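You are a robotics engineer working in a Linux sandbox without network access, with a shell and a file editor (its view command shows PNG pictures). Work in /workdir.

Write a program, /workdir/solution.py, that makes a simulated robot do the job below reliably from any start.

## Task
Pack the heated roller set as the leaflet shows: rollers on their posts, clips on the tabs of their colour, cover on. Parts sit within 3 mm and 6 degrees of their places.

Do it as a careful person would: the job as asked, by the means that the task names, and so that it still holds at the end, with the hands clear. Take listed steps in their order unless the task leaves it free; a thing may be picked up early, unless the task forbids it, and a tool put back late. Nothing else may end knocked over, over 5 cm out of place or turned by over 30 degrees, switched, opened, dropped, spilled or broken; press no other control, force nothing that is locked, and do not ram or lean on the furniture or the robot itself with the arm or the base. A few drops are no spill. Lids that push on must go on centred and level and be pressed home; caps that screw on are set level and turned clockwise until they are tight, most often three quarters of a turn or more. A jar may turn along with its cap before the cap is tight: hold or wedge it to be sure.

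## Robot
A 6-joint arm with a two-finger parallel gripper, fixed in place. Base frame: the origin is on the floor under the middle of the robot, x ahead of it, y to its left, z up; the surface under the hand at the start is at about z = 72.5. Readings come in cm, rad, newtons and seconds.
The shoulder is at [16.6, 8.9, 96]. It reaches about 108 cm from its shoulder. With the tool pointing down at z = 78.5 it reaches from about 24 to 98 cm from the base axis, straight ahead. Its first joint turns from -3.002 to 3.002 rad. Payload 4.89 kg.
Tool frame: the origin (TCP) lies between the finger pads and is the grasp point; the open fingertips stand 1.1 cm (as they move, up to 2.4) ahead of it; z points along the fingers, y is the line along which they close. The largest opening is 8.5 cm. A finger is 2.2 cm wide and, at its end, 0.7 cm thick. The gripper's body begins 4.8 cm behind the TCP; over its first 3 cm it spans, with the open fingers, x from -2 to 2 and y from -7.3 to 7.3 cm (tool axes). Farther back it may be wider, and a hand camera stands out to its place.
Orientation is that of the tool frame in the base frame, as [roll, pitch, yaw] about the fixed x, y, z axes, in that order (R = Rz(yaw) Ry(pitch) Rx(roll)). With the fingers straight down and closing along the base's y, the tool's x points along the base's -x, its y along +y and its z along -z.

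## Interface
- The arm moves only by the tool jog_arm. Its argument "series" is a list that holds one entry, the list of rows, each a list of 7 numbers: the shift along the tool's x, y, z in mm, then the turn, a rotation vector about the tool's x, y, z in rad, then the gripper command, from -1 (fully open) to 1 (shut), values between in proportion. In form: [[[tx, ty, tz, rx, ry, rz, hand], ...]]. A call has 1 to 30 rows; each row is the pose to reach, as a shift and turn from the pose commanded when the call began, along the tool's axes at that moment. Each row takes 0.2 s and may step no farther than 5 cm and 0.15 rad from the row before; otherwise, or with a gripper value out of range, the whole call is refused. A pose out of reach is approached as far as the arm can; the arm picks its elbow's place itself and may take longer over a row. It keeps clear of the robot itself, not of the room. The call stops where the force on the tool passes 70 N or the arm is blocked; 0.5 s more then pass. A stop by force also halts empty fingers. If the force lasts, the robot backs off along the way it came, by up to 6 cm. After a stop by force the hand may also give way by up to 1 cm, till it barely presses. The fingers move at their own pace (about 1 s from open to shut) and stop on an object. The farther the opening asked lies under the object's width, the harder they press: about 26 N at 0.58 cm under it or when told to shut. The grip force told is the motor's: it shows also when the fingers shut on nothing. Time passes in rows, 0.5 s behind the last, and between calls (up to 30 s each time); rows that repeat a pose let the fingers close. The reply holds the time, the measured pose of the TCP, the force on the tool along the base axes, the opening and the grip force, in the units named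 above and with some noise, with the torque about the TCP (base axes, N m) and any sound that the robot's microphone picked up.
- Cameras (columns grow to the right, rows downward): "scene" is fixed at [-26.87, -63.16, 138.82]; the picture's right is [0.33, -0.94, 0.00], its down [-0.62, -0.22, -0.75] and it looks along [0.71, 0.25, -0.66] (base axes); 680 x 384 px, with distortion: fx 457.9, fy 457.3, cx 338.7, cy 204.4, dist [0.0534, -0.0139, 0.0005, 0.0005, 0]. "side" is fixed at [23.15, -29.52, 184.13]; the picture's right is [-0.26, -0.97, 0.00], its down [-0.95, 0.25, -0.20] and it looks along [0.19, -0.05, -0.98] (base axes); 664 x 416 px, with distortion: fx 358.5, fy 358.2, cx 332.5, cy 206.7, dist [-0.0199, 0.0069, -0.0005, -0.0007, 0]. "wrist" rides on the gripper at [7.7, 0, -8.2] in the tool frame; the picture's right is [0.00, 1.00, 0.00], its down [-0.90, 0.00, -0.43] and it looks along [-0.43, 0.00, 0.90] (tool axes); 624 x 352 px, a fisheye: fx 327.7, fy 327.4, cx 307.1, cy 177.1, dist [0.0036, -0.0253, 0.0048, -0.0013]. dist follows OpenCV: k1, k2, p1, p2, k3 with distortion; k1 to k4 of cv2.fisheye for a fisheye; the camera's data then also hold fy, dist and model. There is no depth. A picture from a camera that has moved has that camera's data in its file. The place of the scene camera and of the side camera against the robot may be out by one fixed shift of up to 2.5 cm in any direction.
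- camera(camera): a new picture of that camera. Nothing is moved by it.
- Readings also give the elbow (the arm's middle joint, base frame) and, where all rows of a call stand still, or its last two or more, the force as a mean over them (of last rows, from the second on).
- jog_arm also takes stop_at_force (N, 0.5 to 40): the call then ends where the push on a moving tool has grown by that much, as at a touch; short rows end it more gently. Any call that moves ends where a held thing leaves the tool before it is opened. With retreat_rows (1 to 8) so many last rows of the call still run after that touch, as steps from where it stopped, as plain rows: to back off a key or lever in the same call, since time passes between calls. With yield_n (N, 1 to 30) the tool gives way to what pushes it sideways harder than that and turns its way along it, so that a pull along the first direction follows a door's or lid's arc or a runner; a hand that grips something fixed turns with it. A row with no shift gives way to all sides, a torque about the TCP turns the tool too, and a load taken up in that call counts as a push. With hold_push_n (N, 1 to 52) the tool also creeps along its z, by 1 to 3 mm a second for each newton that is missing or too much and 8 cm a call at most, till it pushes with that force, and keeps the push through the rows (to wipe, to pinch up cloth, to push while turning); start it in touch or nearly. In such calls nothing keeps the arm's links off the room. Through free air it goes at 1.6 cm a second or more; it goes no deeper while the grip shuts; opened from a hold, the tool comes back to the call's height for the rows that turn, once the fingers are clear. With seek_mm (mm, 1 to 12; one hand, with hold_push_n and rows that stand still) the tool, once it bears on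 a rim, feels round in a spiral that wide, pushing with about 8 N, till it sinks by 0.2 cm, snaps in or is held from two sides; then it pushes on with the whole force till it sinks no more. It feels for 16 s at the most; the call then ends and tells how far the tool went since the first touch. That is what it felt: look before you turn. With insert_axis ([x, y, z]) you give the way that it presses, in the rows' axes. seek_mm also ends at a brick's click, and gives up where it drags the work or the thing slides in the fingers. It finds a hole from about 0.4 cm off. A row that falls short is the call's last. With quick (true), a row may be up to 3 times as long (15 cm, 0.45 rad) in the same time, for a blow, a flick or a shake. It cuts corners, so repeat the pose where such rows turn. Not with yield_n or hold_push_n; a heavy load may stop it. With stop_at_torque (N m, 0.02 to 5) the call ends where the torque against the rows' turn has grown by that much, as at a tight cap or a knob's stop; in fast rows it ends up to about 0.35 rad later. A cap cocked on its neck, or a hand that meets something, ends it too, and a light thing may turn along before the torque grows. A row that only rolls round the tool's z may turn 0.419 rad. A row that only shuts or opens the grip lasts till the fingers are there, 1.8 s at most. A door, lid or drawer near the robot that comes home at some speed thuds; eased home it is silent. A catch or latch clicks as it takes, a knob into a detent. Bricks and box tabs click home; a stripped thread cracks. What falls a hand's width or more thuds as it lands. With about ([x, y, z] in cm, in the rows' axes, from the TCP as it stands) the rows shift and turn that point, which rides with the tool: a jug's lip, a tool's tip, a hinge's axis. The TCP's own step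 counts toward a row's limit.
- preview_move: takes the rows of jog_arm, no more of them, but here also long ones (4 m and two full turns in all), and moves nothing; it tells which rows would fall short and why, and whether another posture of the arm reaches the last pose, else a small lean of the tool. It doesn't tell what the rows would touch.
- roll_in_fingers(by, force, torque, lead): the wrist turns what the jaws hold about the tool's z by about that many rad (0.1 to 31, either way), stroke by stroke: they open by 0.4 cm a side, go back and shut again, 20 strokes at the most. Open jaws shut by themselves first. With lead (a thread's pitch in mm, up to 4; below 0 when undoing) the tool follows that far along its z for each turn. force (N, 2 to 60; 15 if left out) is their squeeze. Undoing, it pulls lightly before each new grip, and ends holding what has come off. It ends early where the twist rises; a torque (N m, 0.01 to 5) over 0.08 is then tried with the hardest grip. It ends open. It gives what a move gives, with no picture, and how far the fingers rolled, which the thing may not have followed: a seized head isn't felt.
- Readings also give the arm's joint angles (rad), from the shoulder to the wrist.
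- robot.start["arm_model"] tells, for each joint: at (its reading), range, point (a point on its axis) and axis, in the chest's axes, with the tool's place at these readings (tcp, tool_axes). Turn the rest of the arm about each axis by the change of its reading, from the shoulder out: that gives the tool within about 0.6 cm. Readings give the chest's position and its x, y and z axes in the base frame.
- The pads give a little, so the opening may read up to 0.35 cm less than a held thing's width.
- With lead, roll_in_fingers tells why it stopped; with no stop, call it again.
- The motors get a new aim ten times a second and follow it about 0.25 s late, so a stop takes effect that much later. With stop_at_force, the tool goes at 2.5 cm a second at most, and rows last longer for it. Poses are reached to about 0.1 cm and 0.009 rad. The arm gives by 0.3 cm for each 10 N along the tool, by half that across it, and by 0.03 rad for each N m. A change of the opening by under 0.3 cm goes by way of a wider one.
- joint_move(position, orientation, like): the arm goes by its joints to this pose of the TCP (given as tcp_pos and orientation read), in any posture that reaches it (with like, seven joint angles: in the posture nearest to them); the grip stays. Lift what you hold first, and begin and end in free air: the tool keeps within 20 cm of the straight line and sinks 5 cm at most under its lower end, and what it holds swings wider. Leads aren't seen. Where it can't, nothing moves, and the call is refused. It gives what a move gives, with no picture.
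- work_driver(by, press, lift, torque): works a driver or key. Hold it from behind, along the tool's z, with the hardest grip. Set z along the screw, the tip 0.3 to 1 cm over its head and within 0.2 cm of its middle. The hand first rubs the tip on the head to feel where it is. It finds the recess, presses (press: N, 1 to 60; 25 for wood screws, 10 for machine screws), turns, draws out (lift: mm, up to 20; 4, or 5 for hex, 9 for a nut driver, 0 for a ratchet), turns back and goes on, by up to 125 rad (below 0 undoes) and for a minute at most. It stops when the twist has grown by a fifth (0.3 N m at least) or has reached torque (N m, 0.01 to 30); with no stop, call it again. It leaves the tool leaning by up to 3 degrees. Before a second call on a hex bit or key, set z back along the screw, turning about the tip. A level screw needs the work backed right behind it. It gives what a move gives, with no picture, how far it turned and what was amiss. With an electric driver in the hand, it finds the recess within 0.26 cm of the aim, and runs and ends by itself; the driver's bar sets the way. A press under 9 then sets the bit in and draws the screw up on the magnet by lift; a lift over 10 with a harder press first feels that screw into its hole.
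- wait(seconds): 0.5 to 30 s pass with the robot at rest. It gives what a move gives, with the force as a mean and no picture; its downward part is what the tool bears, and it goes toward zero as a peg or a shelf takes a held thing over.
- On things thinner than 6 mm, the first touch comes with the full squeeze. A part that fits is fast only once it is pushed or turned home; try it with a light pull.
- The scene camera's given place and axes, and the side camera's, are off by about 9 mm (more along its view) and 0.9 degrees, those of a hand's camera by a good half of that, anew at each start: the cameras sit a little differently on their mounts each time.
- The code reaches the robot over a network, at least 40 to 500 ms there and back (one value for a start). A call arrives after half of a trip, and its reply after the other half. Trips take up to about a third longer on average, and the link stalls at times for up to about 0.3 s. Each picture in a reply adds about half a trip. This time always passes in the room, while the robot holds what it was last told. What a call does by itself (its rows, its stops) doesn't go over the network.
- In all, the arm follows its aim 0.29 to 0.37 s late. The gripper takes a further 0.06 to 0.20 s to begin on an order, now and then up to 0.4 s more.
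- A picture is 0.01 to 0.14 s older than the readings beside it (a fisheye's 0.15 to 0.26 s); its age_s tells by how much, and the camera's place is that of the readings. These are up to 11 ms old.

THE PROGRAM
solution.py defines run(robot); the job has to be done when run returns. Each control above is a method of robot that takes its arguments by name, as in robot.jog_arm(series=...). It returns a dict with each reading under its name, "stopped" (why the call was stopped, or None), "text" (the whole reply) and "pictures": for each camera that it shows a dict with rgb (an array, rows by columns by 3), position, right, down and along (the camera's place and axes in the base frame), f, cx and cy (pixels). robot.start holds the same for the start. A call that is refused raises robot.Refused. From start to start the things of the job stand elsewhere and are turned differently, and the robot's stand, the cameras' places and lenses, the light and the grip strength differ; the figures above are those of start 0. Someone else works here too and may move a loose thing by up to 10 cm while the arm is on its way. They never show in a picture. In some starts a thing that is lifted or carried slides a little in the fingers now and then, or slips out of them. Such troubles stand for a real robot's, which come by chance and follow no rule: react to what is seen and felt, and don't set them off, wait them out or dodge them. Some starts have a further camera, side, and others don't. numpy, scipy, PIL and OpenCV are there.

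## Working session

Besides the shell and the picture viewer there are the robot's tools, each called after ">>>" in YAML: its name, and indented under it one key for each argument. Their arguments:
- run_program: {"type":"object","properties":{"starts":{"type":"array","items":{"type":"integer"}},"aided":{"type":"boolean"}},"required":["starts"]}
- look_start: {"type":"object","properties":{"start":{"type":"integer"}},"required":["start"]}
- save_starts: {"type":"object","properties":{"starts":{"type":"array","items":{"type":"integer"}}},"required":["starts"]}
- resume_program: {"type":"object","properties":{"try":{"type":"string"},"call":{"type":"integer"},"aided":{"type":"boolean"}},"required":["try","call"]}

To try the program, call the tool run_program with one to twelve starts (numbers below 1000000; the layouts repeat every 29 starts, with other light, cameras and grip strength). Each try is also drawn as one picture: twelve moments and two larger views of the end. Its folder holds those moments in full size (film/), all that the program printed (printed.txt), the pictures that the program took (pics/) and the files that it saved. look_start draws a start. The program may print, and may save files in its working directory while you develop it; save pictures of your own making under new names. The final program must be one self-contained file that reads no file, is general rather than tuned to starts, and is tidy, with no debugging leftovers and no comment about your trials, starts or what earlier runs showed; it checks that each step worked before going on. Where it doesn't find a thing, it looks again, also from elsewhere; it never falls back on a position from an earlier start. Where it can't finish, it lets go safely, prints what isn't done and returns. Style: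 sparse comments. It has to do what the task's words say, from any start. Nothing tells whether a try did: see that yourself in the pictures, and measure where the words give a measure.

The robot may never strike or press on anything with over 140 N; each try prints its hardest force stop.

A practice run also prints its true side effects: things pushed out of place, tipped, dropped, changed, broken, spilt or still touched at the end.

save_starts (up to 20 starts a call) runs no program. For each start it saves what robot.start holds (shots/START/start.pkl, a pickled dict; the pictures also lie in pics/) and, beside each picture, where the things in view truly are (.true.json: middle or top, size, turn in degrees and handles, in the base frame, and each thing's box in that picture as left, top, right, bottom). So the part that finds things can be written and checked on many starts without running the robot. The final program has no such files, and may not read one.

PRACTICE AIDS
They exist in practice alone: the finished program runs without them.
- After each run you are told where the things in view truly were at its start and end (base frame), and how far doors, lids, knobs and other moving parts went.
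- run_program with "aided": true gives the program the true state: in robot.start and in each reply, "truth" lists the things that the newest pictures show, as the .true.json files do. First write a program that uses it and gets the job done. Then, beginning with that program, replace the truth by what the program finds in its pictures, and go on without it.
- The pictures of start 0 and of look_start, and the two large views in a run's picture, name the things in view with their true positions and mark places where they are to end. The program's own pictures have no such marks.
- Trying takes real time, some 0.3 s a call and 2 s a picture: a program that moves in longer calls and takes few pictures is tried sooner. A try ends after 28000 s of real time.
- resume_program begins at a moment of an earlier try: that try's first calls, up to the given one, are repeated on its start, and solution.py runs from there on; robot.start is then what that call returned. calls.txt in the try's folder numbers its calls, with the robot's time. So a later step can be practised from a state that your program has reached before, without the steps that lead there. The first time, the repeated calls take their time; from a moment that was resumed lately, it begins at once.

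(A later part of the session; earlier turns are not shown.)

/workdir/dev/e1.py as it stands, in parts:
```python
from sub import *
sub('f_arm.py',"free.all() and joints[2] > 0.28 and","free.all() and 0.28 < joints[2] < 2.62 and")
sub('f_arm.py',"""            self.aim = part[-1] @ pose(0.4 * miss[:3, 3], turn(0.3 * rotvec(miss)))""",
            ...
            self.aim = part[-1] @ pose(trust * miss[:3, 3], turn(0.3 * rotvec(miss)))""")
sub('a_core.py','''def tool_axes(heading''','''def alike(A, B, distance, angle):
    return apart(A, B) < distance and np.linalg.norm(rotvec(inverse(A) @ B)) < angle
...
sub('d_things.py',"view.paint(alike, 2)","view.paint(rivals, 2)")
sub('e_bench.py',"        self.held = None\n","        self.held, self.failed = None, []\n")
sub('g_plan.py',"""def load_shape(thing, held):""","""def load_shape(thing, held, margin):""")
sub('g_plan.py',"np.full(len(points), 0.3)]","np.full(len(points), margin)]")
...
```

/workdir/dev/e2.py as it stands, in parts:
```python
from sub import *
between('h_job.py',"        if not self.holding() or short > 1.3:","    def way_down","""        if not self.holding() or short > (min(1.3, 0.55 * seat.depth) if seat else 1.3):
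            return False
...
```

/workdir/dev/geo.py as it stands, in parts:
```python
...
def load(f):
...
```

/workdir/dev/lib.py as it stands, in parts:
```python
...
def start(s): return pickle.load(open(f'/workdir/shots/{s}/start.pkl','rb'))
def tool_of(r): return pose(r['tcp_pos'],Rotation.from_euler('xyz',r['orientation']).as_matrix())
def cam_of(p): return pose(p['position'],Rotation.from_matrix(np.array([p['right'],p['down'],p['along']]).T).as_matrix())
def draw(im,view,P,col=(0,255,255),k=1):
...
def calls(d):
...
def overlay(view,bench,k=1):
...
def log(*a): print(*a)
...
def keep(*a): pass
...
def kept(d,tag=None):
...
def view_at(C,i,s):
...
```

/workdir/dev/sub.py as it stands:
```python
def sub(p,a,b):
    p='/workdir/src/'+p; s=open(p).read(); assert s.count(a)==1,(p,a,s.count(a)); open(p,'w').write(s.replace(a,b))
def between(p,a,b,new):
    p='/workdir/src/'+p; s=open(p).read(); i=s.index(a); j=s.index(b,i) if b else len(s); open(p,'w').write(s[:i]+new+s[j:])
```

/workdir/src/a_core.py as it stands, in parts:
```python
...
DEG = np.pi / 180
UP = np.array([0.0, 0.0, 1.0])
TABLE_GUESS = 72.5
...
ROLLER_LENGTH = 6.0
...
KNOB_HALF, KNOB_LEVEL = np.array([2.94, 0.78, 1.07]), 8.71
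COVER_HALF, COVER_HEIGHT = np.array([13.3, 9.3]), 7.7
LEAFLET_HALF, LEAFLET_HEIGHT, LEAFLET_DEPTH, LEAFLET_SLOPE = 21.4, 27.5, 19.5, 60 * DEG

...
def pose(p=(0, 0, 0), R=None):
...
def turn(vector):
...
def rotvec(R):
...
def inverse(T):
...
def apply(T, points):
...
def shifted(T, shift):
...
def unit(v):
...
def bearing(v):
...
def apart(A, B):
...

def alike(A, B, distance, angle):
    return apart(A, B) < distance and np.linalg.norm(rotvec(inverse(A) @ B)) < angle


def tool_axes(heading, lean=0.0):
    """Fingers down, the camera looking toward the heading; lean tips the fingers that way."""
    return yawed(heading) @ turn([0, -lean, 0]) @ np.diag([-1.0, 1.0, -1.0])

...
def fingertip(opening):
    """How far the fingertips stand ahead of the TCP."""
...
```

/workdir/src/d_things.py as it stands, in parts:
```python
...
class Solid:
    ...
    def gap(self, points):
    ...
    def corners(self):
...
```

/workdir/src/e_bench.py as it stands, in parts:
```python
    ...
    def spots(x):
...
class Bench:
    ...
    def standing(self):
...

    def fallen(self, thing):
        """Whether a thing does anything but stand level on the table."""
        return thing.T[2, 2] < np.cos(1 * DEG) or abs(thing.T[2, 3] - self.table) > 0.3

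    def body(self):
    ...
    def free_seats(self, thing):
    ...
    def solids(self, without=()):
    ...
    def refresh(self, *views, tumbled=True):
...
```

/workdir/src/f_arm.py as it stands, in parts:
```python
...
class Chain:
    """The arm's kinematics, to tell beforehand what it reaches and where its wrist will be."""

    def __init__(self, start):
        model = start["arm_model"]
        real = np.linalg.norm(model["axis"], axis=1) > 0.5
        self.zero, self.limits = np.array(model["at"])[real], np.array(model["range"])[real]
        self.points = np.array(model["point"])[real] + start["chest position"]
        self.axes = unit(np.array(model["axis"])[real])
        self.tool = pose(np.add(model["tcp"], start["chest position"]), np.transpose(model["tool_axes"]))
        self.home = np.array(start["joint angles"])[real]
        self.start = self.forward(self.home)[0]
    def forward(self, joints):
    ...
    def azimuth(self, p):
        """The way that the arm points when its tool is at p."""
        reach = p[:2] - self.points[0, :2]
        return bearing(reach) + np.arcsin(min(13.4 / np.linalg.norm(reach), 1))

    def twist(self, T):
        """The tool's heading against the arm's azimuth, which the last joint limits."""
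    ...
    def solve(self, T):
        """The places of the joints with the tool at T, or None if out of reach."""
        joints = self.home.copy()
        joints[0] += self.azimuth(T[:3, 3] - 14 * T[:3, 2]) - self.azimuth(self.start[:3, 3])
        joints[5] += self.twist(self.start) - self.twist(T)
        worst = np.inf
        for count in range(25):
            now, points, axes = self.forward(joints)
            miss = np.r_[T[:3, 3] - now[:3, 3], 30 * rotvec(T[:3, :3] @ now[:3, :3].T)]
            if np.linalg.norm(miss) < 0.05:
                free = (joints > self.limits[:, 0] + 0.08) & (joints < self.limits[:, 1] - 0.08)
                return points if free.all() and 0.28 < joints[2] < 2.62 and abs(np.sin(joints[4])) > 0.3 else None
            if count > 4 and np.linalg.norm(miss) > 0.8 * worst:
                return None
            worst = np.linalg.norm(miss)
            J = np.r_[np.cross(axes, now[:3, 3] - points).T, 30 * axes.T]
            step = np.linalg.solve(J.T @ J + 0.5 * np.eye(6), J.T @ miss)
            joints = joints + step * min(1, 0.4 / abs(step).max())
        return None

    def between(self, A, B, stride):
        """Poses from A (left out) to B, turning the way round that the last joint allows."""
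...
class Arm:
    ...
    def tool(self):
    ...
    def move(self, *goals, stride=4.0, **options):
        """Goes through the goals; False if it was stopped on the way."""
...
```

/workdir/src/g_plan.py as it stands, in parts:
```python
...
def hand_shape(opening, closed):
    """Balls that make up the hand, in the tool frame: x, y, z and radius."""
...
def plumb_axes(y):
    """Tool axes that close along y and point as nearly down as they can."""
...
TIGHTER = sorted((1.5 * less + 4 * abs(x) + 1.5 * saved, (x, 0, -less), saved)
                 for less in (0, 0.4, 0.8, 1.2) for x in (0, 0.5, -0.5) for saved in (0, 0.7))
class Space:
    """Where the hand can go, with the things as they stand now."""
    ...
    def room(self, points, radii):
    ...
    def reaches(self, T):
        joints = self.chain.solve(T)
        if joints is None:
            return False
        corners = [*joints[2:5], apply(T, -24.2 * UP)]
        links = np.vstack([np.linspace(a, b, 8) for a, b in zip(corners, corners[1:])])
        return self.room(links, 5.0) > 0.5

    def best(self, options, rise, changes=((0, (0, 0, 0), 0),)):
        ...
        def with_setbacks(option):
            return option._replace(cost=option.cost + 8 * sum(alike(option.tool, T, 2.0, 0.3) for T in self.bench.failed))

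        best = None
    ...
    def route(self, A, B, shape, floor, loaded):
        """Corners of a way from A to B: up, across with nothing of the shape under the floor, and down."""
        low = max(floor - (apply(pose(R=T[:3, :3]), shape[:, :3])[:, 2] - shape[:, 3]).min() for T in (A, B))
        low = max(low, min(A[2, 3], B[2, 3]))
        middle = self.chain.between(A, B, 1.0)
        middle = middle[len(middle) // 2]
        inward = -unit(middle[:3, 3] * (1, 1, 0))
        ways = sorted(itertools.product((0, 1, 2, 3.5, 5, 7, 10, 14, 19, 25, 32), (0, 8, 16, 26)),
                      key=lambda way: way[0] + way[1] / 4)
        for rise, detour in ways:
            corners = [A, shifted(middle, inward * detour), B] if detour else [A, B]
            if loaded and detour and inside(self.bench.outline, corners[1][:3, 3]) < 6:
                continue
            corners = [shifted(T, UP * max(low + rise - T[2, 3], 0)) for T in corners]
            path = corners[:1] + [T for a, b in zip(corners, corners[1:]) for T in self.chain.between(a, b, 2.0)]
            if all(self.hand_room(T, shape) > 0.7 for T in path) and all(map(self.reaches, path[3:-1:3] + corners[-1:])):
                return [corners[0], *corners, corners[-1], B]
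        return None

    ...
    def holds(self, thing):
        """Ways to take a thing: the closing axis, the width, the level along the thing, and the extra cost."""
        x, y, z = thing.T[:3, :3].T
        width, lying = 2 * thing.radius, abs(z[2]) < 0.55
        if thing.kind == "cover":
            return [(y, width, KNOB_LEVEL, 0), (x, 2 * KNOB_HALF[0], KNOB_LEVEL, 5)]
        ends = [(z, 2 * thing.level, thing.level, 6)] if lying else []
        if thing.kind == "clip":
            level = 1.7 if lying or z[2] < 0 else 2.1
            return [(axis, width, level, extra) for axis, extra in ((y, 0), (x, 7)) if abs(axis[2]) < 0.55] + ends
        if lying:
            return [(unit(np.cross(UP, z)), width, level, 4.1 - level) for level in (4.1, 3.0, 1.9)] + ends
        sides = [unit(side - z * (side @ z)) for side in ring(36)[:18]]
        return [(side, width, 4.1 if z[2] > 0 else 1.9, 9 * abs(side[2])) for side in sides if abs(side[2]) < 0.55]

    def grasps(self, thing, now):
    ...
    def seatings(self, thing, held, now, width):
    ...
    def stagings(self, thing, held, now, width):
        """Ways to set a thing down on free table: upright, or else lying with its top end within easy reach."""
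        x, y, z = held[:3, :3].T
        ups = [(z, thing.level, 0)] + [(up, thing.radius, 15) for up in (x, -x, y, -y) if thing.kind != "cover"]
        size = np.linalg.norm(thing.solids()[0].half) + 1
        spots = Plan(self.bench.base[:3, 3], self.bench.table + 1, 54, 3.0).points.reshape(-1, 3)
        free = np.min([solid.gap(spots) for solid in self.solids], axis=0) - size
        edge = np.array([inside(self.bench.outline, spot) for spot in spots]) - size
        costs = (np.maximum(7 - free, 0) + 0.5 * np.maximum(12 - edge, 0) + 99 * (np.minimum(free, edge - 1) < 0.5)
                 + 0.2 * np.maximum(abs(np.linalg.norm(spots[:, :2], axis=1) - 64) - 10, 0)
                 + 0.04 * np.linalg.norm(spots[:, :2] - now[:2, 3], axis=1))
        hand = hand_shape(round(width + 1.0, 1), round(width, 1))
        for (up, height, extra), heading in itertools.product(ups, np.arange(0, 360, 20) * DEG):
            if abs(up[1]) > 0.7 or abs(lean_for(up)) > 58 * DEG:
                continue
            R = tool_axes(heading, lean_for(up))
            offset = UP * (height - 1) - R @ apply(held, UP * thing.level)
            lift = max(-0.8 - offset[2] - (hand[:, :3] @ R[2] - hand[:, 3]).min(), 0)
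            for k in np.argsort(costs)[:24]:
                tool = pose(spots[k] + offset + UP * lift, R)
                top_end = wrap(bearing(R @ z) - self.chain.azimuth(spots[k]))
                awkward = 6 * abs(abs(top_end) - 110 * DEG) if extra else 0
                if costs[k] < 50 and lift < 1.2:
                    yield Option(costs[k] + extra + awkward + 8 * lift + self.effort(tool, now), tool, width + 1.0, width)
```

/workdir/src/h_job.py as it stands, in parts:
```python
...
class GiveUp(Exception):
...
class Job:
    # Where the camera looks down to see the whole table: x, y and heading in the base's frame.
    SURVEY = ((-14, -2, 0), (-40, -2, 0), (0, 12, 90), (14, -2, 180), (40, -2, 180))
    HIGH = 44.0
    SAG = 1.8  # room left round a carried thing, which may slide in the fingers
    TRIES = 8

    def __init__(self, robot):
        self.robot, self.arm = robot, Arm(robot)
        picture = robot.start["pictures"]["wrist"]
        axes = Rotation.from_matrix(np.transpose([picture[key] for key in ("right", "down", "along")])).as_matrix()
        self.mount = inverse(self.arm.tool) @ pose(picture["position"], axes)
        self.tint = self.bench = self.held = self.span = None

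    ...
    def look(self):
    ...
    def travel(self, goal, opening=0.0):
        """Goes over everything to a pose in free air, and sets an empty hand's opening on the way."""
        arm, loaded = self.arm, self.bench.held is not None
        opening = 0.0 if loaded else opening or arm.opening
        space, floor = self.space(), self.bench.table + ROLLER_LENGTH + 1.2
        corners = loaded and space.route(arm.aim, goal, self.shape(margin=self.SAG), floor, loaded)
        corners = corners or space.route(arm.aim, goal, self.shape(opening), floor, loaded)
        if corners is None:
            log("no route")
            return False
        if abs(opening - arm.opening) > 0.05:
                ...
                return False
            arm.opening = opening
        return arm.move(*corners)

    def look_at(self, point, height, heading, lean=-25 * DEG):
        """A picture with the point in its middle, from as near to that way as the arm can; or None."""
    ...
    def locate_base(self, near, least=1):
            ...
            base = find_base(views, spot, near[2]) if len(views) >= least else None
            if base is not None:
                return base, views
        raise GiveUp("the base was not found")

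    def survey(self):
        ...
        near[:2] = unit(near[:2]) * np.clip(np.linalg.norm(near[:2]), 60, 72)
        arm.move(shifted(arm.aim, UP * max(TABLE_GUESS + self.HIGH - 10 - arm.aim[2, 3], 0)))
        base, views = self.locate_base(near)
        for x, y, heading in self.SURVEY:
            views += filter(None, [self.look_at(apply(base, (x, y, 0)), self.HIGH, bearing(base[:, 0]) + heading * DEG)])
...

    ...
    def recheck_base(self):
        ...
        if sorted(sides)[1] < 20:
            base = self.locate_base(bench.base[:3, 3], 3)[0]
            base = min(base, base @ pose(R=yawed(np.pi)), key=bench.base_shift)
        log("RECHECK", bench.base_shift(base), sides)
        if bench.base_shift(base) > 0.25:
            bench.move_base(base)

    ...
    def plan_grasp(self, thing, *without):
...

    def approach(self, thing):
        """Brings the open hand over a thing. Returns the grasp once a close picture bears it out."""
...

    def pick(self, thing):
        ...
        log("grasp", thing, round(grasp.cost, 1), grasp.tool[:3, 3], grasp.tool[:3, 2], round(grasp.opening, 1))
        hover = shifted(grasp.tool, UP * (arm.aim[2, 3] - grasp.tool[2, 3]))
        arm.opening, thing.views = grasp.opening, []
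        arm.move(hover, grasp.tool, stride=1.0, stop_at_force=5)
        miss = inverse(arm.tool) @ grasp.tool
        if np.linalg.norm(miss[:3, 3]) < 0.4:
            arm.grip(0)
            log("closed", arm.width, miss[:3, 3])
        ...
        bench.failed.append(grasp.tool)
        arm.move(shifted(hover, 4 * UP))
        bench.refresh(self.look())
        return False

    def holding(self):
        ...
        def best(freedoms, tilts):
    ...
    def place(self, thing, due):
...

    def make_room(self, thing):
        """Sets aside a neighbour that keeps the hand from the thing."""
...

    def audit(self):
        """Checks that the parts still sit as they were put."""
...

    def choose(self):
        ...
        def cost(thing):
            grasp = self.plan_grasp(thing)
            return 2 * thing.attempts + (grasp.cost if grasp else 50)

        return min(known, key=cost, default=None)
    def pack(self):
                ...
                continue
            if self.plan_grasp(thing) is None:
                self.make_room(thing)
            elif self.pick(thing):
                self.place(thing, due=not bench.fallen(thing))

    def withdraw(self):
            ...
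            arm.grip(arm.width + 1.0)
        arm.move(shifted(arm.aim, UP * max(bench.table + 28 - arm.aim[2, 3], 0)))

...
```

```bash
cd /workdir/dev; cat > q24.py <<'E'
from lib import *
d='/workdir/runs/015_start78'; C=calls(d)
K=kept(d,'approach'); ims=[]
for t,n,s in K:
    if n in (59,86,107):
        v=view_at(C,n,s); B=s['bench']; im=overlay(v,B); draw(im,v,B.leaflet.corners(),(0,0,255)); ims.append(im)
        r=C[n+1][2]; T=tool_of(r); print(n,r['contact_force'],r['moment'],r['stopped'],T[:3,3],T[:3,0],r['joint angles'])
        sp=Space(B,Chain(C[0][2])); sh=hand_shape(3.2,1.8); P=apply(T,sh[:,:3])
        print(' leaflet gap',(B.leaflet.gap(P)-sh[:,3]).min(),'walls',[round((w.gap(P)-sh[:,3]).min(),1) for w in B.walls], 'leaflet',B.leaflet.T[:3,3],B.leaflet.T[:3,1])
        q=np.delete(r['joint angles'],2); _,J,_=sp.chain.forward(q); print(' joints',J[3:].round(0).tolist(),B.leaflet.gap(J[3:]))
sc=C[0][2]['pictures']['scene']['rgb'][...,::-1]
ims.append(cv2.resize(sc,(624,352)))
cv2.imwrite('/workdir/view/a.png',np.vstack([np.hstack(ims[:2]),np.hstack(ims[2:4])]))
E
python q24.py
```

```text
59 [0.0, 0.2, 0.3] [0.04, -0.03, 0.02] stopped in row 8: the force on the tool changed by as much as was asked; the commanded pose now lies on the row's line, as far along as the tool got [ 72.02 -45.04  78.59] [-1.   -0.06  0.  ] [-0.768, 0.937, 0.0, 1.122, 2.056, 1.571, -0.829]
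 leaflet gap 12.660916404458886 walls [np.float64(77.4), np.float64(45.7), np.float64(36.0)] leaflet [ 82.7  -68.67  72.59] [ 0.52 -0.86  0.  ]
 joints [[56.0, -47.0, 103.0], [65.0, -38.0, 103.0], [72.0, -45.0, 93.0]] [34.21 37.05 23.69]
86 [0.6, 0.6, -0.2] [0.06, 0.0, 0.01] stopped in row 8: the force on the tool changed by as much as was asked; the commanded pose now lies on the row's line, as far along as the tool got [ 72.02 -45.08  78.56] [1.   0.08 0.  ] [-0.766, 0.935, 0.0, 1.126, 2.063, 1.573, 2.297]
 leaflet gap 12.62572596904666 walls [np.float64(81.1), np.float64(41.9), np.float64(33.6)] leaflet [ 82.7  -68.67  72.59] [ 0.52 -0.86  0.  ]
 joints [[56.0, -47.0, 103.0], [65.0, -38.0, 103.0], [72.0, -45.0, 93.0]] [34.31 37.18 23.8 ]
107 [-0.1, 0.4, 0.3] [0.03, -0.01, -0.01] stopped in row 7: the force on the tool changed by as much as was asked; the commanded pose now lies on the row's line, as far along as the tool got [ 72.58 -45.12  79.34] [-0.93 -0.05  0.36] [-0.689, 1.147, 0.0, 0.651, 1.517, 1.815, -0.707]
 leaflet gap 11.907481401973916 walls [np.float64(80.0), np.float64(39.0), np.float64(30.2)] leaflet [ 82.7  -68.67  72.59] [ 0.52 -0.86  0.  ]
 joints [[66.0, -48.0, 105.0], [74.0, -39.0, 105.0], [78.0, -45.0, 93.0]] [30.   33.68 21.28]
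```

View /workdir/view/a.png

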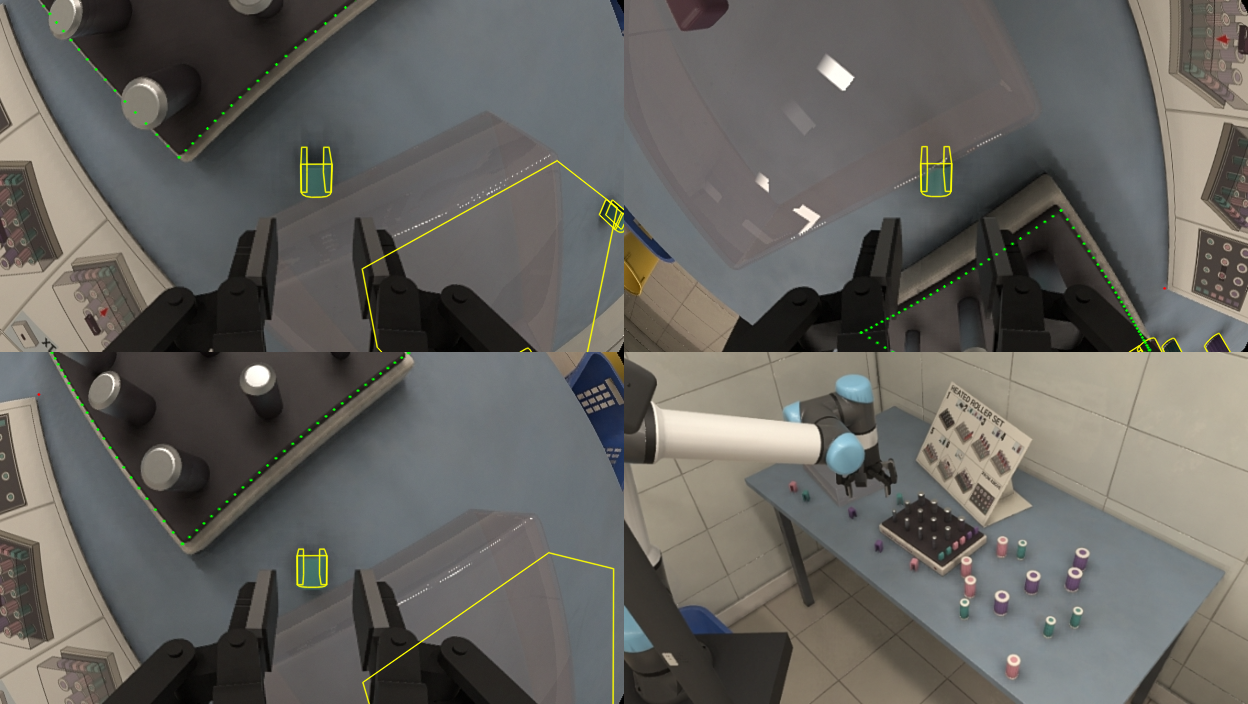

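```bash
cd /workdir/dev; grep -n "cover\|SETUP" ../runs/015_start78/log.txt | cut -c1-150 | head -20; cat > q25.py <<'E'
from lib import *
d='/workdir/runs/015_start78'; C=calls(d)
last=None
for t,n,s in kept(d):
    c=s['bench'].things[-1]; k=(tuple(c.T[:3,3].round(1)),round(bearing(c.T[:,0])/DEG,1),c.lost)
    if k!=last: print(t,n,k,round(c.range,1))
    last=k
for i,c in enumerate(C[:120]):
    for th in c[2].get('truth') or []:
        if 'cover' in th['name'] and th!=last: print(i,th); last=th
E
python q25.py | cut -c1-220 | head -30
```

```text
36: 20   53  105 blob the cover 1.03 [ 86.46 -25.16  72.59] [0. 0. 1.]
37: 20   53  105 found the cover [ 86.46 -25.16  72.59] [0. 0. 1.]
66: 49  147  201 SETUP others a pink clip [ 20.55 -80.72  73.88] [-0.58  0.82 -0.  ] in base [42.52 -6.87  1.29]
125:149  433  533 lost the cover [ 86.46 -25.16  72.59] 0.0
128:149  433  534 search ['the cover'] [ 72.04 -45.07  72.59]
129:151  440  542 blob the cover 1.02 [ 84.06 -33.53  72.59] [0. 0. 1.]
130:151  440  542 found the cover [ 84.06 -33.53  72.59] [0. 0. 1.]
148:180  534  669 SETUP others a purple roller [ 23.07 -86.79  75.02] [ 0.96  0.28 -0.01] in base [45.03 -0.79  2.43]
197:265  762  982 SETUP base a pink roller [ 36.15 -56.59  74.01] [-0.98 -0.21  0.01] in base [ 14.43 -12.9    1.42]
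258:355  991 1316 SETUP edge a teal roller [ 57.01 -25.94  73.92] [-0.  1.  0.] in base [-21.99 -19.83   1.33]
284:397 1095 1436 examine the cover 1.019 [ 84.08 -33.57  72.59] [0. 0. 1.] 1
285:397 1095 1436 grasp the cover 0.1 [ 84.08 -33.57  83.1 ] [ 0.  0. -1.] 3.0
288:400 1102 1442 SETUP no travel
289:400 1102 1442 SLIPPED the cover [ 81.61 -35.59  95.62] stopped in row 10: the held thing left the tool; the commanded pose is now the measured one
290:400 1102 1442 search ['the cover'] [ 81.57 -35.6   72.59]
291:402 1106 1445 blob the cover 1.02 [ 84.14 -33.6   72.59] [0. 0. 1.]
292:402 1106 1445 found the cover [ 84.14 -33.6   72.59] [0. 0. 1.]
315:412 1126 1465 examine the cover 1.019 [ 84.09 -33.56  72.59] [0. 0. 1.] 1
316:412 1126 1465 grasp the cover 0.0 [ 84.09 -33.56  83.1 ] [ 0.  0. -1.] 3.0
318:414 1130 1468 place the cover True 0.9 [ 55.52 -55.47  86.04] [ 0.  0. -1.]
survey 20 ((np.float64(86.5), np.float64(-25.2), np.float64(72.6)), np.float64(35.6), False) 59.1
search 151 ((np.float64(86.5), np.float64(-25.2), np.float64(72.6)), np.float64(35.6), np.True_) 59.1
approach 154 ((np.float64(84.1), np.float64(-33.5), np.float64(72.6)), np.float64(34.0), False) 35.7
search 402 ((np.float64(81.6), np.float64(-35.6), np.float64(85.2)), np.float64(15.4), True) 16.8
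audit 404 ((np.float64(84.1), np.float64(-33.6), np.float64(72.6)), np.float64(22.6), False) 32.7
grip 416 ((np.float64(84.1), np.float64(-33.6), np.float64(72.6)), np.float64(22.7), np.False_) 16.9
released 420 ((np.float64(55.5), np.float64(-55.5), np.float64(75.6)), np.float64(45.0), np.False_) inf
```

```bash
cd /workdir/dev; cat > q26.py <<'E'
from lib import *
d='/workdir/runs/015_start77'; C=calls(d)
for i in range(222,229):
    r=C[i][2]
    if 'tcp_pos' in r: print(i,r['tcp_pos'],r['contact_force'],r['gripper_width'],r['stopped'], np.round(r['joint angles'],2))
E
python q26.py; sed -n '/^222 /,/^240 /p' ../runs/015_start77/log.txt | cut -c1-140 | head -30; cat ../src/c_base.py
```

```text
223 [45.83, -41.06, 82.76] [-0.7, 0.4, 0.2] 5.03 None [-1.04  0.43  0.    1.92  2.35  1.57 -0.34]
225 [46.79, -41.28, 78.26] [0.1, 0.1, 0.7] 5.03 None [-1.03  0.53  0.    1.92  2.45  1.57 -0.33]
226 [46.51, -41.09, 86.87] [-0.2, -1.1, -0.2] 5.03 None [-1.03  0.37  0.    1.87  2.24  1.57 -0.33]
228 [33.13, -35.18, 82.84] [0.6, -0.6, -0.3] 5.03 None [-1.22  0.19  0.    2.28  2.47  1.57 -0.87]
222  655  801 blob a purple roller 0.99 [98.93 12.83 82.07] [-0.38 -0.92  0.  ]
222  655  801 found a purple roller [98.93 12.83 82.07] [-0.38 -0.92  0.  ]
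224  665  811 grasp a purple roller 0.0 [ 46.42 -41.16  77.89] [ 0.  0. -1.] 5.0
225  669  814 MISSED [ 0.36 -0.14  0.37]
231  678  829 grasp a purple roller 0.1 [ 33.03 -35.48  77.89] [ 0.  0. -1.] 5.0
233  684  835 closed 3.59 [-0.04  0.02  0.15]
233  684  835 place a purple roller True 0.7 [ 69.34 -14.24  81.84] [-0. -0. -1.]
235  689  845 grip a purple roller 0.984 0.985 [-0.    0.   -0.04] [0. 0. 0.]
236  695  856 lower 0.02 [ 0.02 -0.05] True [-0.7, 1.4, 0.9] 3.59
239  698  862 base [0.04 0.01] 0.04 [ 0 53 11 13]
239  698  862 sits a purple roller True True 1.0 [0.02 0.05] 0.0
241  703  869 grasp a purple roller 0.1 [ 46.42 -41.14  77.89] [ 0.  0. -1.] 5.0
243  709  874 closed 3.57 [ 0.09 -0.01 -0.06]
243  709  874 place a purple roller True 0.6 [ 73.39 -10.19  81.63] [ 0.  0. -1.]
245  714  884 grip a purple roller 0.984 0.985 [-0.   -0.   -0.04] [0. 0. 0.]
246  720  893 lower 0.04 [ 0.06 -0.04] True [1.0, 0.1, 0.6] 3.57
249  724  899 base [0.02 0.02] 0.05 [ 0 32 24 13]
249  724  899 sits a purple roller True True 1.0 [-0.02  0.08] 0.0
256  742  926 orient 0.38
256  742  926 examine a purple roller 0.988 [99.11 12.67 82.07] [-0.43 -0.9   0.  ] 3
258  754  936 orient 0.81
258  754  936 examine a purple roller 0.994 [99.1  12.65 82.07] [-0.42 -0.91  0.  ] 4
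258  754  936 grasp a purple roller 8.6 [97.27  8.7  83.57] [ 0.28  0.61 -0.74] 5.0
260  760  943 closed 3.61 [ 0.1  -0.03 -0.01]
260  760  943 place a purple roller False 2.0 [78.38 16.   76.84] [-0.13 -0.73 -0.67]
262  770  957 lower -0.03 [0.02 0.  ] True [1.4, 0.6, 2.5] 3.61
267  779  970 grasp a purple roller 0.0 [78.08 14.27 77.89] [ 0.  0. -1.] 5.0
269  784  975 closed 3.55 [-0.02  0.02 -0.  ]
269  784  975 place a purple roller True 0.6 [77.27 -6.31 81.69] [-0. -0. -1.]
271  788  983 grip a purple roller 0.987 0.987 [0.   0.   0.01] [0. 0. 0.]


# ---------------------------------------------------------------- the base, the table, the leaflet

def deck_edges(base, view, span):
    """Points of the dark deck's outline against the white body, with the side each belongs to."""
    eye = apply(inverse(base), view.p)
    found, normals, offsets = [], [], []
    for axis, side in itertools.product((0, 1), (1, -1)):
        half, length = DECK_HALF[axis], DECK_HALF[1 - axis] - 1.2
        slant = (half - side * eye[axis]) / (eye[2] - DECK)
        top = DECK_ROUND * (np.hypot(1, slant) - 1 - slant) + slant * (DECK - LEDGE)
        normal, along = side * np.eye(3)[axis], np.eye(3)[1 - axis]
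        offset = half + max(top, 0)
        points = apply(base, normal * offset + np.outer(np.arange(-length, length, 0.4), along) + UP * LEDGE)
        across = np.tile(base[:3, :3] @ normal, (len(points), 1))
        shift, contrast, seen = view.edges(points, across, span)
        points = points + across * shift[:, None]
        good = seen & (contrast > 0.3) & (view.sample(view.dark, points - 0.45 * across) > 0.7)
        found.append(points[good])
        normals += [normal] * good.sum()
        offsets += [offset] * good.sum()
    return np.vstack(found), np.reshape(normals, (-1, 3)), np.array(offsets)


def fit_base(base, views):
    """The base's pose refined on the deck's outline, and how many points agree on each of its sides."""
    start, x = base, np.zeros(3)
    for span in (0.9, 0.5, 0.35):
        points, normals, offsets = zip(*(deck_edges(base, view, span) for view in views))
        points, normals, offsets = np.vstack(points), np.vstack(normals), np.concatenate(offsets)

        def moved(x):
            return start @ pose((x[0], x[1], 0), yawed(x[2] / 10))

        def misses(x):
            return np.r_[(apply(inverse(moved(x)), points) * normals).sum(axis=1) - offsets, 0.05 * x]

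        x, left = minimise(misses, x, span / 6)
        base = moved(x)
    return base, (normals[abs(left[:-3]) < 0.12] @ ring(4).T > 0.5).sum(axis=0)


def spans_corner(sides, least):
    return min(sides[:2] + sides[2:]) >= least


def find_base(views, near, table):
    plan = Plan(near, table + 3.4, 48, 0.4)
    dark, pale = plan.merge(views, "dark", "pale")

    def band(inner, outer):
        def region(x, y):
            out = np.maximum(abs(x) - DECK_HALF[0], abs(y) - DECK_HALF[1])
            return (out > inner) & (out < outer)
        return region

    def score(yaw):
        return plan.mean(dark - pale, band(-1.4, -0.1), 17, yaw) + plan.mean(pale - dark, band(0.1, 1.4), 17, yaw)

    value, point, yaw = plan.best(score, np.arange(0, 180, 4) * DEG)
    if value < 0.6:
        return None
    rough = pose((*point[:2], table), yawed(yaw))
    base, sides = max((fit_base(rough @ pose(shift), views) for shift in box((0, 1.2, -1.2, 2.4, -2.4), (0, 1.2, -1.2), [0])),
                      key=lambda fit: np.sqrt(fit[1]).sum())
    log("find_base", round(value, 2), sides)
    if not spans_corner(sides, 20):
        return None

    def tabs_match(T):
        return sum(view.sample(view.colour[c], apply(T, box([TAB_X], TAB_Y[c], (5.0, 5.5, 6.0)))).sum()
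                   for view in views for c in COLOURS)

    return max(base, base @ pose(R=yawed(np.pi)), key=tabs_match)


def find_table(views, base):
    """The table top's outline, as a convex polygon."""
    plan = Plan(base[:3, 3], base[2, 3], 100, 1.0)
    bare = cv2.morphologyEx(plan.merge(views, "table")[0].round().astype(np.uint8), cv2.MORPH_OPEN, np.ones((2, 2)))
    around = np.linalg.norm(plan.points - base[:3, 3], axis=2) < 15
    _, labels = cv2.connectedComponents(bare | around, connectivity=4)
    cells = plan.points[(labels == labels[around][0]) & (bare > 0)]
    return cv2.boxPoints(cv2.minAreaRect(cells[:, :2].astype(np.float32)))


def inside(outline, p):
    """How far inside the outline a point lies."""
    return cv2.pointPolygonTest(outline, (float(p[0]), float(p[1])), True)


def find_leaflet(views, base, outline):
    """The leaflet's frame: origin at the middle of its foot line, y toward its back."""
    plan = Plan(base[:3, 3], base[2, 3], 60, 0.6)
    bare, white = plan.merge(views, "table", "white")
    corners = np.round((outline - plan.points[0, 0, :2]) / plan.cell).astype(np.int32)
    local = abs(apply(inverse(base), plan.points)[..., :2])
    white = white * cv2.fillConvexPoly(np.zeros_like(white), corners, 1) * (local > BODY_HALF + 1.5).any(axis=2)

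    def sheet(x, y):
        return (abs(x) < LEAFLET_HALF) & (y > 0) & (y < 3.5)

    def around(x, y):
        return (abs(x) < LEAFLET_HALF + 2.5) & (y > -2.5) & (y < 3.5) & ~sheet(x, y)

    def score(yaw):
        return plan.mean(white - bare, sheet, 25, yaw) + plan.mean(bare - white, around, 25, yaw)

    _, _, yaw = plan.best(score, np.arange(0, 360, 5) * DEG)
    value, point, yaw = plan.best(score, yaw + np.arange(-4, 5) * DEG)
    return pose(point, yawed(yaw)) if value > 0.8 else None
```

```bash
cd /workdir/dev; sed -n 1,75p ../src/b_view.py; cat > q27.py <<'E'
from lib import *
d='/workdir/runs/015_start77'; C=calls(d); M=inverse(tool_of(C[0][2]))@cam_of(C[0][2]['pictures']['wrist'])
for i in range(219,227):
    n,kw,r=C[i]
    if n=='camera': print(i,'cam tool',(cam_of(r['pictures']['wrist'])@inverse(M))[:3,3])
    else: print(i,len(kw['series'][0]),r['time_s'],r['tcp_pos'],np.round(kw['series'][0][-1],3),[l for l in r['text'].split('\n') if 'reach' in l or 'long' in l])
E
python q27.py
```

```text
# ---------------------------------------------------------------- pictures

def tints(rgb):
    """Per pixel: magenta against green, and blue against red."""
    r, g, b = np.log(cv2.GaussianBlur(rgb.astype(np.float32), (0, 0), 0.6) + 6).transpose(2, 0, 1)
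    return r + b - 2 * g, b - r


def table_tint(rgb):
    """The tint of the blue-grey table top, against which all colours are judged."""
    magenta, blue = tints(rgb)
    light = rgb[..., 1]
    plain = (light > 60) & (light < 235)
    plain &= blue > np.percentile(blue[plain], 55)
    samples = np.c_[magenta[plain], blue[plain]]
    centre = np.median(samples, axis=0)
    everything = np.c_[magenta.ravel(), blue.ravel()]
    for _ in range(5):
        centre = everything[np.linalg.norm(everything - centre, axis=1) < 0.07].mean(axis=0)
    return centre


class View:
    """One picture of the wrist camera, with what each pixel looks like."""

    def __init__(self, picture, tool, opening, mount, tint):
        self.tool, self.opening = tool, opening
        self.focal = np.array([picture["f"], picture.get("fy", picture["f"])], float)
        self.middle = np.array([picture["cx"], picture["cy"]], float)
        self.dist = np.array(picture["dist"], float)
        self.remount(mount)
        self.rgb = picture["rgb"]
        self.size = np.array(self.rgb.shape[1::-1])
        magenta, blue = tints(self.rgb)
        magenta, blue = magenta - np.float32(tint[0]), blue - np.float32(tint[1])
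        green = self.rgb[..., 1].astype(np.float32)
        self.open = 1 - self.paint([apply(tool, box(*b)) for b in finger_boxes(opening)], 3)
        bare = (np.hypot(magenta, blue) < 0.09) & (green > 45) & (self.open > 0)
        level = np.median(green[bare]) if bare.sum() > 2000 else np.percentile(green, 75)
        self.light = green / np.float32(level)
        self.table = (bare & (self.light > 0.55)).astype(np.float32)
        self.dark = ramp(self.light, 0.75, 0.55)
        self.pale = 1 - self.dark
        self.white = ramp(self.light, 0.65, 0.85) * ramp(blue, -0.08, -0.16) * ramp(abs(magenta), 0.28, 0.16)
        weight = np.maximum(magenta, 0.01) ** 3
        hue = cv2.GaussianBlur(blue * weight, (0, 0), 1.5) / cv2.GaussianBlur(weight, (0, 0), 1.5)
        purple = ramp(hue, -0.22, -0.16)
        self.colour = {"purple": ramp(magenta, 0.1, 0.5) * purple,
                       "pink": ramp(magenta, 0.08, 0.36) * (1 - purple),
                       "teal": ramp(-magenta, 0.1, 0.5)}

    def remount(self, mount):
        T = self.tool @ mount
        self.R, self.p = T[:3, :3], T[:3, 3]

    def project(self, points):
        q = (np.asarray(points, float) - self.p) @ self.R
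        r = np.maximum(np.hypot(q[..., 0], q[..., 1]), 1e-9)
        angle = np.arctan2(r, q[..., 2])
        bent = angle * np.polyval([*self.dist[::-1], 1], np.minimum(angle, 1.2) ** 2)
        return q[..., :2] * (bent / r)[..., None] * self.focal + self.middle

    def rays(self, pixels):
        n = (np.asarray(pixels, float) - self.middle) / self.focal
        bent = np.maximum(np.linalg.norm(n, axis=-1, keepdims=True), 1e-9)
        angle = bent
        for _ in range(5):
            angle = bent / np.polyval([*self.dist[::-1], 1], angle ** 2)
        return np.concatenate([n / bent * np.sin(angle), np.cos(angle)], axis=-1) @ self.R.T

    def on_level(self, pixels, z):
        rays = self.rays(pixels)
        return self.p + rays * (z - self.p[2]) / np.minimum(rays[..., 2:], -1e-3)
219 25 647.5 [26.92, -41.62, 96.14] [719.55  -2.19 335.52  -0.69  -0.     1.47  -1.  ] []
220 cam tool [ 27.03 -41.72  96.17]
221 28 654.9 [84.43, 27.9, 98.72] [104.38 895.53  16.1    0.29  -0.5   -1.24  -1.  ] []
222 cam tool [84.34 27.9  98.74]
223 26 664.7 [45.83, -41.06, 82.76] [ 659.11 -437.34  141.28   -0.02    0.12    1.16   -0.18] []
224 cam tool [ 45.87 -41.09  82.77]
225 7 668.9 [46.79, -41.28, 78.26] [-4.74  2.71 48.9   0.   -0.    0.   -0.18] []
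226 4 670.7 [46.51, -41.09, 86.87] [  3.24  -1.19 -85.6    0.    -0.     0.    -0.18] []
```

```bash
cd /workdir/dev; cat > e30.py <<'E'
from sub import *
sub('a_core.py','''def alike(A, B, distance, angle):
    return apart(A, B) < distance and np.linalg.norm(rotvec(inverse(A) @ B)) < angle
''','''def alike(A, B, distance, angle):
    return apart(A, B) < distance and np.linalg.norm(rotvec(inverse(A) @ B)) < angle


def raised(T, height):
    return shifted(T, UP * max(height - T[2, 3], 0))
''')
sub('f_arm.py','''where its wrist will be."""
''','''where its wrist will be."""
    SWING = -1.84  # beyond this reading of the first joint the arm meets its own stand
''')
sub('f_arm.py','''                return points if free.all() and 0.28 < joints[2] < 2.62 and abs(np.sin(joints[4])) > 0.3 else None
''','''                clear = joints[0] > self.SWING and 0.28 < joints[2] < 2.62 and abs(np.sin(joints[4])) > 0.3
                return points if free.all() and clear else None
''')
sub('g_plan.py','''        return self.room(links, 5.0) > 0.5
''','''        return self.room(links, 5.0) > 0.5 and self.room(np.array(corners[1:]), 6.7) > 0.5
''')
sub('g_plan.py','''            return option._replace(cost=option.cost + 8 * sum(alike(option.tool, T, 2.0, 0.3) for T in self.bench.failed))
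''','''            like = [apart(option.tool, T) < 2.5 and option.tool[:3, 2] @ T[:3, 2] > 0.97 for T in self.bench.failed]
            return option._replace(cost=option.cost + 8 * sum(like))
''')
sub('g_plan.py','''corners = [shifted(T, UP * max(low + rise - T[2, 3], 0)) for T in corners]''','''corners = [raised(T, low + rise) for T in corners]''')
sub('g_plan.py','''                 + 0.04 * np.linalg.norm(spots[:, :2] - now[:2, 3], axis=1))
''','''                 + 20 * np.maximum([self.chain.SWING + 0.9 - self.chain.azimuth(spot) for spot in spots], 0)
                 + 0.04 * np.linalg.norm(spots[:, :2] - now[:2, 3], axis=1))
''')
sub('e_bench.py','''    def fallen(self, thing):
        """Whether a thing does anything but stand level on the table."""
        return thing.T[2, 2] < np.cos(1 * DEG) or abs(thing.T[2, 3] - self.table) > 0.3
''','''    def over_base(self, thing):
        plans = [cv2.convexHull(solid.corners()[:, :2].astype(np.float32)) for solid in (thing.solids()[0], self.body()[1])]
        return cv2.intersectConvexConvex(*plans)[0] > 0.1

    def fallen(self, thing):
        """Whether a thing does anything but stand level on the table."""
        return thing.T[2, 2] < np.cos(1 * DEG) or abs(thing.T[2, 3] - self.table) > 0.3 or self.over_base(thing)
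''')
sub('h_job.py','TRIES = 8','TRIES = 12')
sub('h_job.py','''self.bench.table + ROLLER_LENGTH + 1.2
''','''self.bench.table + KNOB_LEVEL + KNOB_HALF[2] + 0.7
''')
sub('h_job.py','''        return arm.move(*corners)
''','''        arrived = arm.move(*corners)
        if not arrived and not arm.reading["stopped"]:
            log("FELL SHORT")
            arm.move(raised(arm.aim, corners[0][2, 3]), corners[0])
        return arrived
''')
sub('h_job.py','''arm.move(shifted(arm.aim, UP * max(TABLE_GUESS + self.HIGH - 10 - arm.aim[2, 3], 0)))
        base, views = self.locate_base(near)
''','''arm.move(raised(arm.aim, TABLE_GUESS + self.HIGH - 10))
        base, views = self.locate_base(near)
        if base is None:
            raise GiveUp("the base was not found")
''')
sub('h_job.py','''            if base is not None:
                return base, views
        raise GiveUp("the base was not found")
''','''            if base is not None:
                break
        return base, views
''')
sub('h_job.py','''            base = self.locate_base(bench.base[:3, 3], 3)[0]
''','''            base = self.locate_base(bench.base[:3, 3], 3)[0]
            if base is None:
                return
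''')
sub('h_job.py','''arm.move(shifted(arm.aim, UP * max(bench.table + 28 - arm.aim[2, 3], 0)))''','''arm.move(raised(arm.aim, bench.table + 28))''')
sub('h_job.py','''    def approach(self, thing):''','''    def plan_seating(self, thing, *without):
        """How a thing held from straight above would go on its seat."""
        space, width = self.space(thing, *without), 2 * thing.radius
        held = pose(UP * (GRIP_LEVEL[thing.kind] + fingertip(width) - 1), turn([np.pi, 0, 0]))
        return space.best(space.seatings(thing, held, self.arm.aim, width), 9)

    def approach(self, thing):''')
sub('h_job.py','''        hover = shifted(grasp.tool, UP * (arm.aim[2, 3] - grasp.tool[2, 3]))
        arm.opening, thing.views = grasp.opening, []
        arm.move(hover, grasp.tool, stride=1.0, stop_at_force=5)
        miss = inverse(arm.tool) @ grasp.tool
        if np.linalg.norm(miss[:3, 3]) < 0.4:
''','''        near = shifted(grasp.tool, -2.5 * plumb_axes(grasp.tool[:3, 1])[:, 2])
        hover = raised(near, arm.aim[2, 3])
        arm.opening, thing.views = grasp.opening, []
        unhindered = arm.move(hover, near, grasp.tool, stride=1.0, stop_at_force=5)
        miss = inverse(arm.tool) @ grasp.tool
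        if np.linalg.norm(miss[:3, 3]) < (0.6 if unhindered else 0.4):
''')
sub('h_job.py','''        arm.move(shifted(hover, 4 * UP))
        bench.refresh(self.look())
        return False
''','''        arm.move(raised(near, arm.aim[2, 3]), shifted(hover, 4 * UP))
        bench.refresh(self.look())
        cover = bench.things[-1]
        if not unhindered and cover in bench.standing() and cover.solids()[0].gap(thing.middle) < 20:
            bench.refresh(*filter(None, [self.look_at(cover.middle, 30, arm.chain.azimuth(cover.middle))]))
        return False
''')
between('h_job.py','    def make_room(self, thing):','    def audit(self):','''    def blocker(self, thing, plan, spots):
        """A neighbour of the spots that has to be set aside before the plan can work, or None."""
        if plan(thing):
            return None
        gaps = {other: other.solids()[0].gap(np.array(spots)).min() for other in self.bench.standing()
                if other is not thing and not other.lost}
        others = sorted((other for other in gaps if gaps[other] < 9), key=lambda other: gaps[other] + 9 * bool(other.seat))
        log("BLOCKED", thing, plan.__name__, [str(other) for other in others])
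        keep("blocked", self)
        if not plan(thing, *others):
            return None
        others.sort(key=lambda other: plan(thing, other) is None)
        return next(filter(self.plan_grasp, others), None)

''')
sub('h_job.py','''            return 2 * thing.attempts + (grasp.cost if grasp else 50)
''','''            return 2 * thing.attempts + (grasp.cost if grasp else 50) - 60 * self.bench.over_base(thing)
''')
sub('h_job.py','''            if self.plan_grasp(thing) is None:
                self.make_room(thing)
            elif self.pick(thing):
                self.place(thing, due=not bench.fallen(thing))
''','''            seats = [(bench.base @ seat.local)[:3, 3] for seat in bench.free_seats(thing)]
            other = self.blocker(thing, self.plan_grasp, [thing.middle]) or self.blocker(thing, self.plan_seating, seats)
            if self.pick(other or thing):
                self.place(other or thing, due=not other and not bench.fallen(thing))
''')
sub('a_core.py','''LEAFLET_HALF,''','''GRIP_LEVEL = {"clip": 2.1, "roller": 4.1, "cover": KNOB_LEVEL}
LEAFLET_HALF,''')
sub('g_plan.py','''level = 1.7 if lying or z[2] < 0 else 2.1''','''level = 1.7 if lying or z[2] < 0 else GRIP_LEVEL["clip"]''')
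sub('g_plan.py','''        if lying:
            return [(unit(np.cross(UP, z)), width, level, 4.1 - level) for level in (4.1, 3.0, 1.9)] + ends
''','''        upper = GRIP_LEVEL["roller"]
        lower = ROLLER_LENGTH - upper
        if lying:
            return [(unit(np.cross(UP, z)), width, level, upper - level) for level in (upper, thing.level, lower)] + ends
''')
sub('g_plan.py','''4.1 if z[2] > 0 else 1.9, 9''','''upper if z[2] > 0 else lower, 9''')
E
python e30.py; cat > q28.py <<'E'
from lib import *
# swing reading against azimuth, and whether the stricter reach changes grasps in surveyed layouts
S=start(0); ch=Chain(S); print('q1 - azimuth', ch.home[0]-ch.azimuth(ch.start[:3,3]))
for d in sorted(glob.glob('/workdir/runs/01[1-4]_start*')):
    K=kept(d,'survey')
    if not K: continue
    s=K[0][2]; B=s['bench']; f=open(d+'/calls.pkl','rb'); ch=Chain(pickle.load(f)[2]); out=[]
    for t in B.standing():
        if ch.azimuth(t.middle)<-1.25:
            sp=Space(B,ch,[t]); g=sp.best(sp.grasps(t,s['aim']),13,TIGHTER)
            out.append((round(ch.azimuth(t.middle),2),None if g is None else round(g.cost,1)))
    if out: print(d[-11:],[(float(a),b and float(b)) for a,b in out])
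E
python q28.py | cut -c1-150
```

```text
q1 - azimuth -0.46656807949457046
011_start40 [(-1.26, 0.3)]
011_start41 [(-1.28, 0.3), (-1.31, 0.3)]
011_start44 [(-1.5, 1.0), (-1.36, 0.6), (-1.32, 0.3), (-1.28, 1.0)]
012_start49 [(-1.35, 0.3), (-1.25, 0.3)]
012_start54 [(-1.3, 0.3), (-1.31, 0.3)]
012_start55 [(-1.38, 0.3), (-1.39, 0.3)]
012_start56 [(-1.3, 0.4), (-1.26, 0.5)]
012_start57 [(-1.43, 0.3), (-1.37, 0.3), (-1.29, 0.3)]
012_start59 [(-1.34, 0.3), (-1.33, 0.3), (-1.28, 0.3), (-1.31, 0.3)]
013_start49 [(-1.35, 0.3), (-1.25, 0.3)]
013_start62 [(-1.35, 0.3)]
013_start63 [(-1.31, 0.3)]
013_start65 [(-1.36, 0.3), (-1.35, 0.3)]
013_start66 [(-1.4, 0.3), (-1.31, 0.8)]
14_start107 [(-1.35, 0.3), (-1.25, 0.3)]
014_start49 [(-1.35, 0.3), (-1.25, 0.3)]
014_start78 [(-1.35, 0.3), (-1.25, 0.3)]
014_start87 [(-1.28, 0.4)]
```

```bash
cd /workdir/dev; cat > e31.py <<'E'
from sub import *
sub('f_arm.py','return bearing(reach) + np.arcsin','return bearing(reach) - np.arcsin')
sub('g_plan.py','self.chain.SWING + 0.9 - ','self.chain.SWING + 0.45 - ')
E
python e31.py; cat > q28.py <<'E'
from lib import *
S=start(0); ch=Chain(S); print('q1 - azimuth', ch.home[0]-ch.azimuth(ch.start[:3,3]), ch.twist(ch.start), ch.home[5])
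seen=set(); t0=time.time()
for d in sorted(glob.glob('/workdir/runs/01[1-4]_start*')):
    K=kept(d,'survey'); k=int(d.split('start')[1])%29
    if not K or k in seen: continue
    seen.add(k)
    s=K[0][2]; B=s['bench']; f=open(d+'/calls.pkl','rb'); ch=Chain(pickle.load(f)[2]); out=[]; seat=[]
    job=object.__new__(Job); job.bench=B; job.arm=object.__new__(Arm); job.arm.chain=ch; job.arm.aim=s['aim']
    for t in B.standing():
        g=job.plan_grasp(t); out.append(99 if g is None else g.cost)
        g=job.plan_seating(t); seat.append(99 if g is None else g.cost)
    print(d[-11:],'grasp max',np.sort(out)[-3:],'seat max',np.sort(seat)[-2:],'az',round(min(ch.azimuth(t.middle) for t in B.standing()),2),'fallen',sum(B.fallen(t) for t in B.standing()))
print(time.time()-t0)
E
python q28.py | cut -c1-150
```

```text
q1 - azimuth 4.648914897120715e-05 0.8730115588918101 -0.873
011_start38 grasp max [1.27 2.16 8.34] seat max [3.19 3.19] az -1.54 fallen 0
011_start40 grasp max [ 5.93  8.06 10.25] seat max [3.22 3.22] az -1.62 fallen 0
011_start41 grasp max [0.96 1.06 4.68] seat max [3.18 3.18] az -1.73 fallen 0
011_start42 grasp max [0.89 1.49 2.48] seat max [3.19 3.19] az -1.63 fallen 0
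011_start43 grasp max [0.86 0.88 0.89] seat max [3.2 3.2] az -1.58 fallen 0
011_start44 grasp max [1.06 1.06 1.19] seat max [3.18 3.18] az -1.85 fallen 0
011_start45 grasp max [0.82 0.92 1.8 ] seat max [3.21 3.21] az -1.64 fallen 0
011_start46 grasp max [0.72 4.73 7.58] seat max [3.23 3.23] az -1.6 fallen 0
012_start47 grasp max [1.6  1.64 3.34] seat max [2.1 2.1] az -1.58 fallen 0
012_start48 grasp max [1.75 3.85 6.89] seat max [2.18 2.18] az -1.33 fallen 0
012_start49 grasp max [2.52 3.53 5.57] seat max [2.08 2.08] az -1.72 fallen 0
012_start50 grasp max [1.13 1.22 4.09] seat max [2.09 2.09] az -1.59 fallen 0
012_start51 grasp max [2.02 2.21 2.62] seat max [2.09 2.09] az -1.48 fallen 0
012_start52 grasp max [1.8  2.73 3.41] seat max [2.09 2.09] az -1.65 fallen 0
012_start53 grasp max [ 1.68  4.   14.51] seat max [2.09 2.09] az -1.64 fallen 0
012_start54 grasp max [1.05 1.78 4.13] seat max [2.08 2.08] az -1.66 fallen 0
012_start55 grasp max [0.73 0.8  0.87] seat max [2.09 2.09] az -1.82 fallen 0
012_start56 grasp max [0.75 1.42 4.86] seat max [2.08 2.08] az -1.63 fallen 0
012_start57 grasp max [0.89 1.8  6.18] seat max [2.08 2.08] az -1.8 fallen 0
012_start59 grasp max [0.91 0.92 1.06] seat max [2.08 2.08] az -1.72 fallen 0
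013_start60 grasp max [0.97 1.8  5.37] seat max [2.09 2.09] az -1.5 fallen 0
013_start61 grasp max [0.92 1.06 6.17] seat max [2.09 2.09] az -1.65 fallen 0
013_start62 grasp max [0.77 0.78 2.54] seat max [2.09 2.09] az -1.77 fallen 0
013_start63 grasp max [0.83 1.09 5.64] seat max [2.09 2.09] az -1.74 fallen 0
013_start65 grasp max [0.59 0.66 0.74] seat max [2.08 2.08] az -1.81 fallen 0
013_start66 grasp max [0.82 0.85 7.51] seat max [2.09 2.09] az -1.79 fallen 0
014_start64 grasp max [1.81 2.17 3.26] seat max [2.08 2.08] az -1.56 fallen 0
014_start68 grasp max [0.82 0.87 9.01] seat max [2.1 2.1] az -1.47 fallen 0
014_start87 grasp max [0.56 0.66 0.75] seat max [2.12 2.12] az -1.78 fallen 0
99.65248560905457
```

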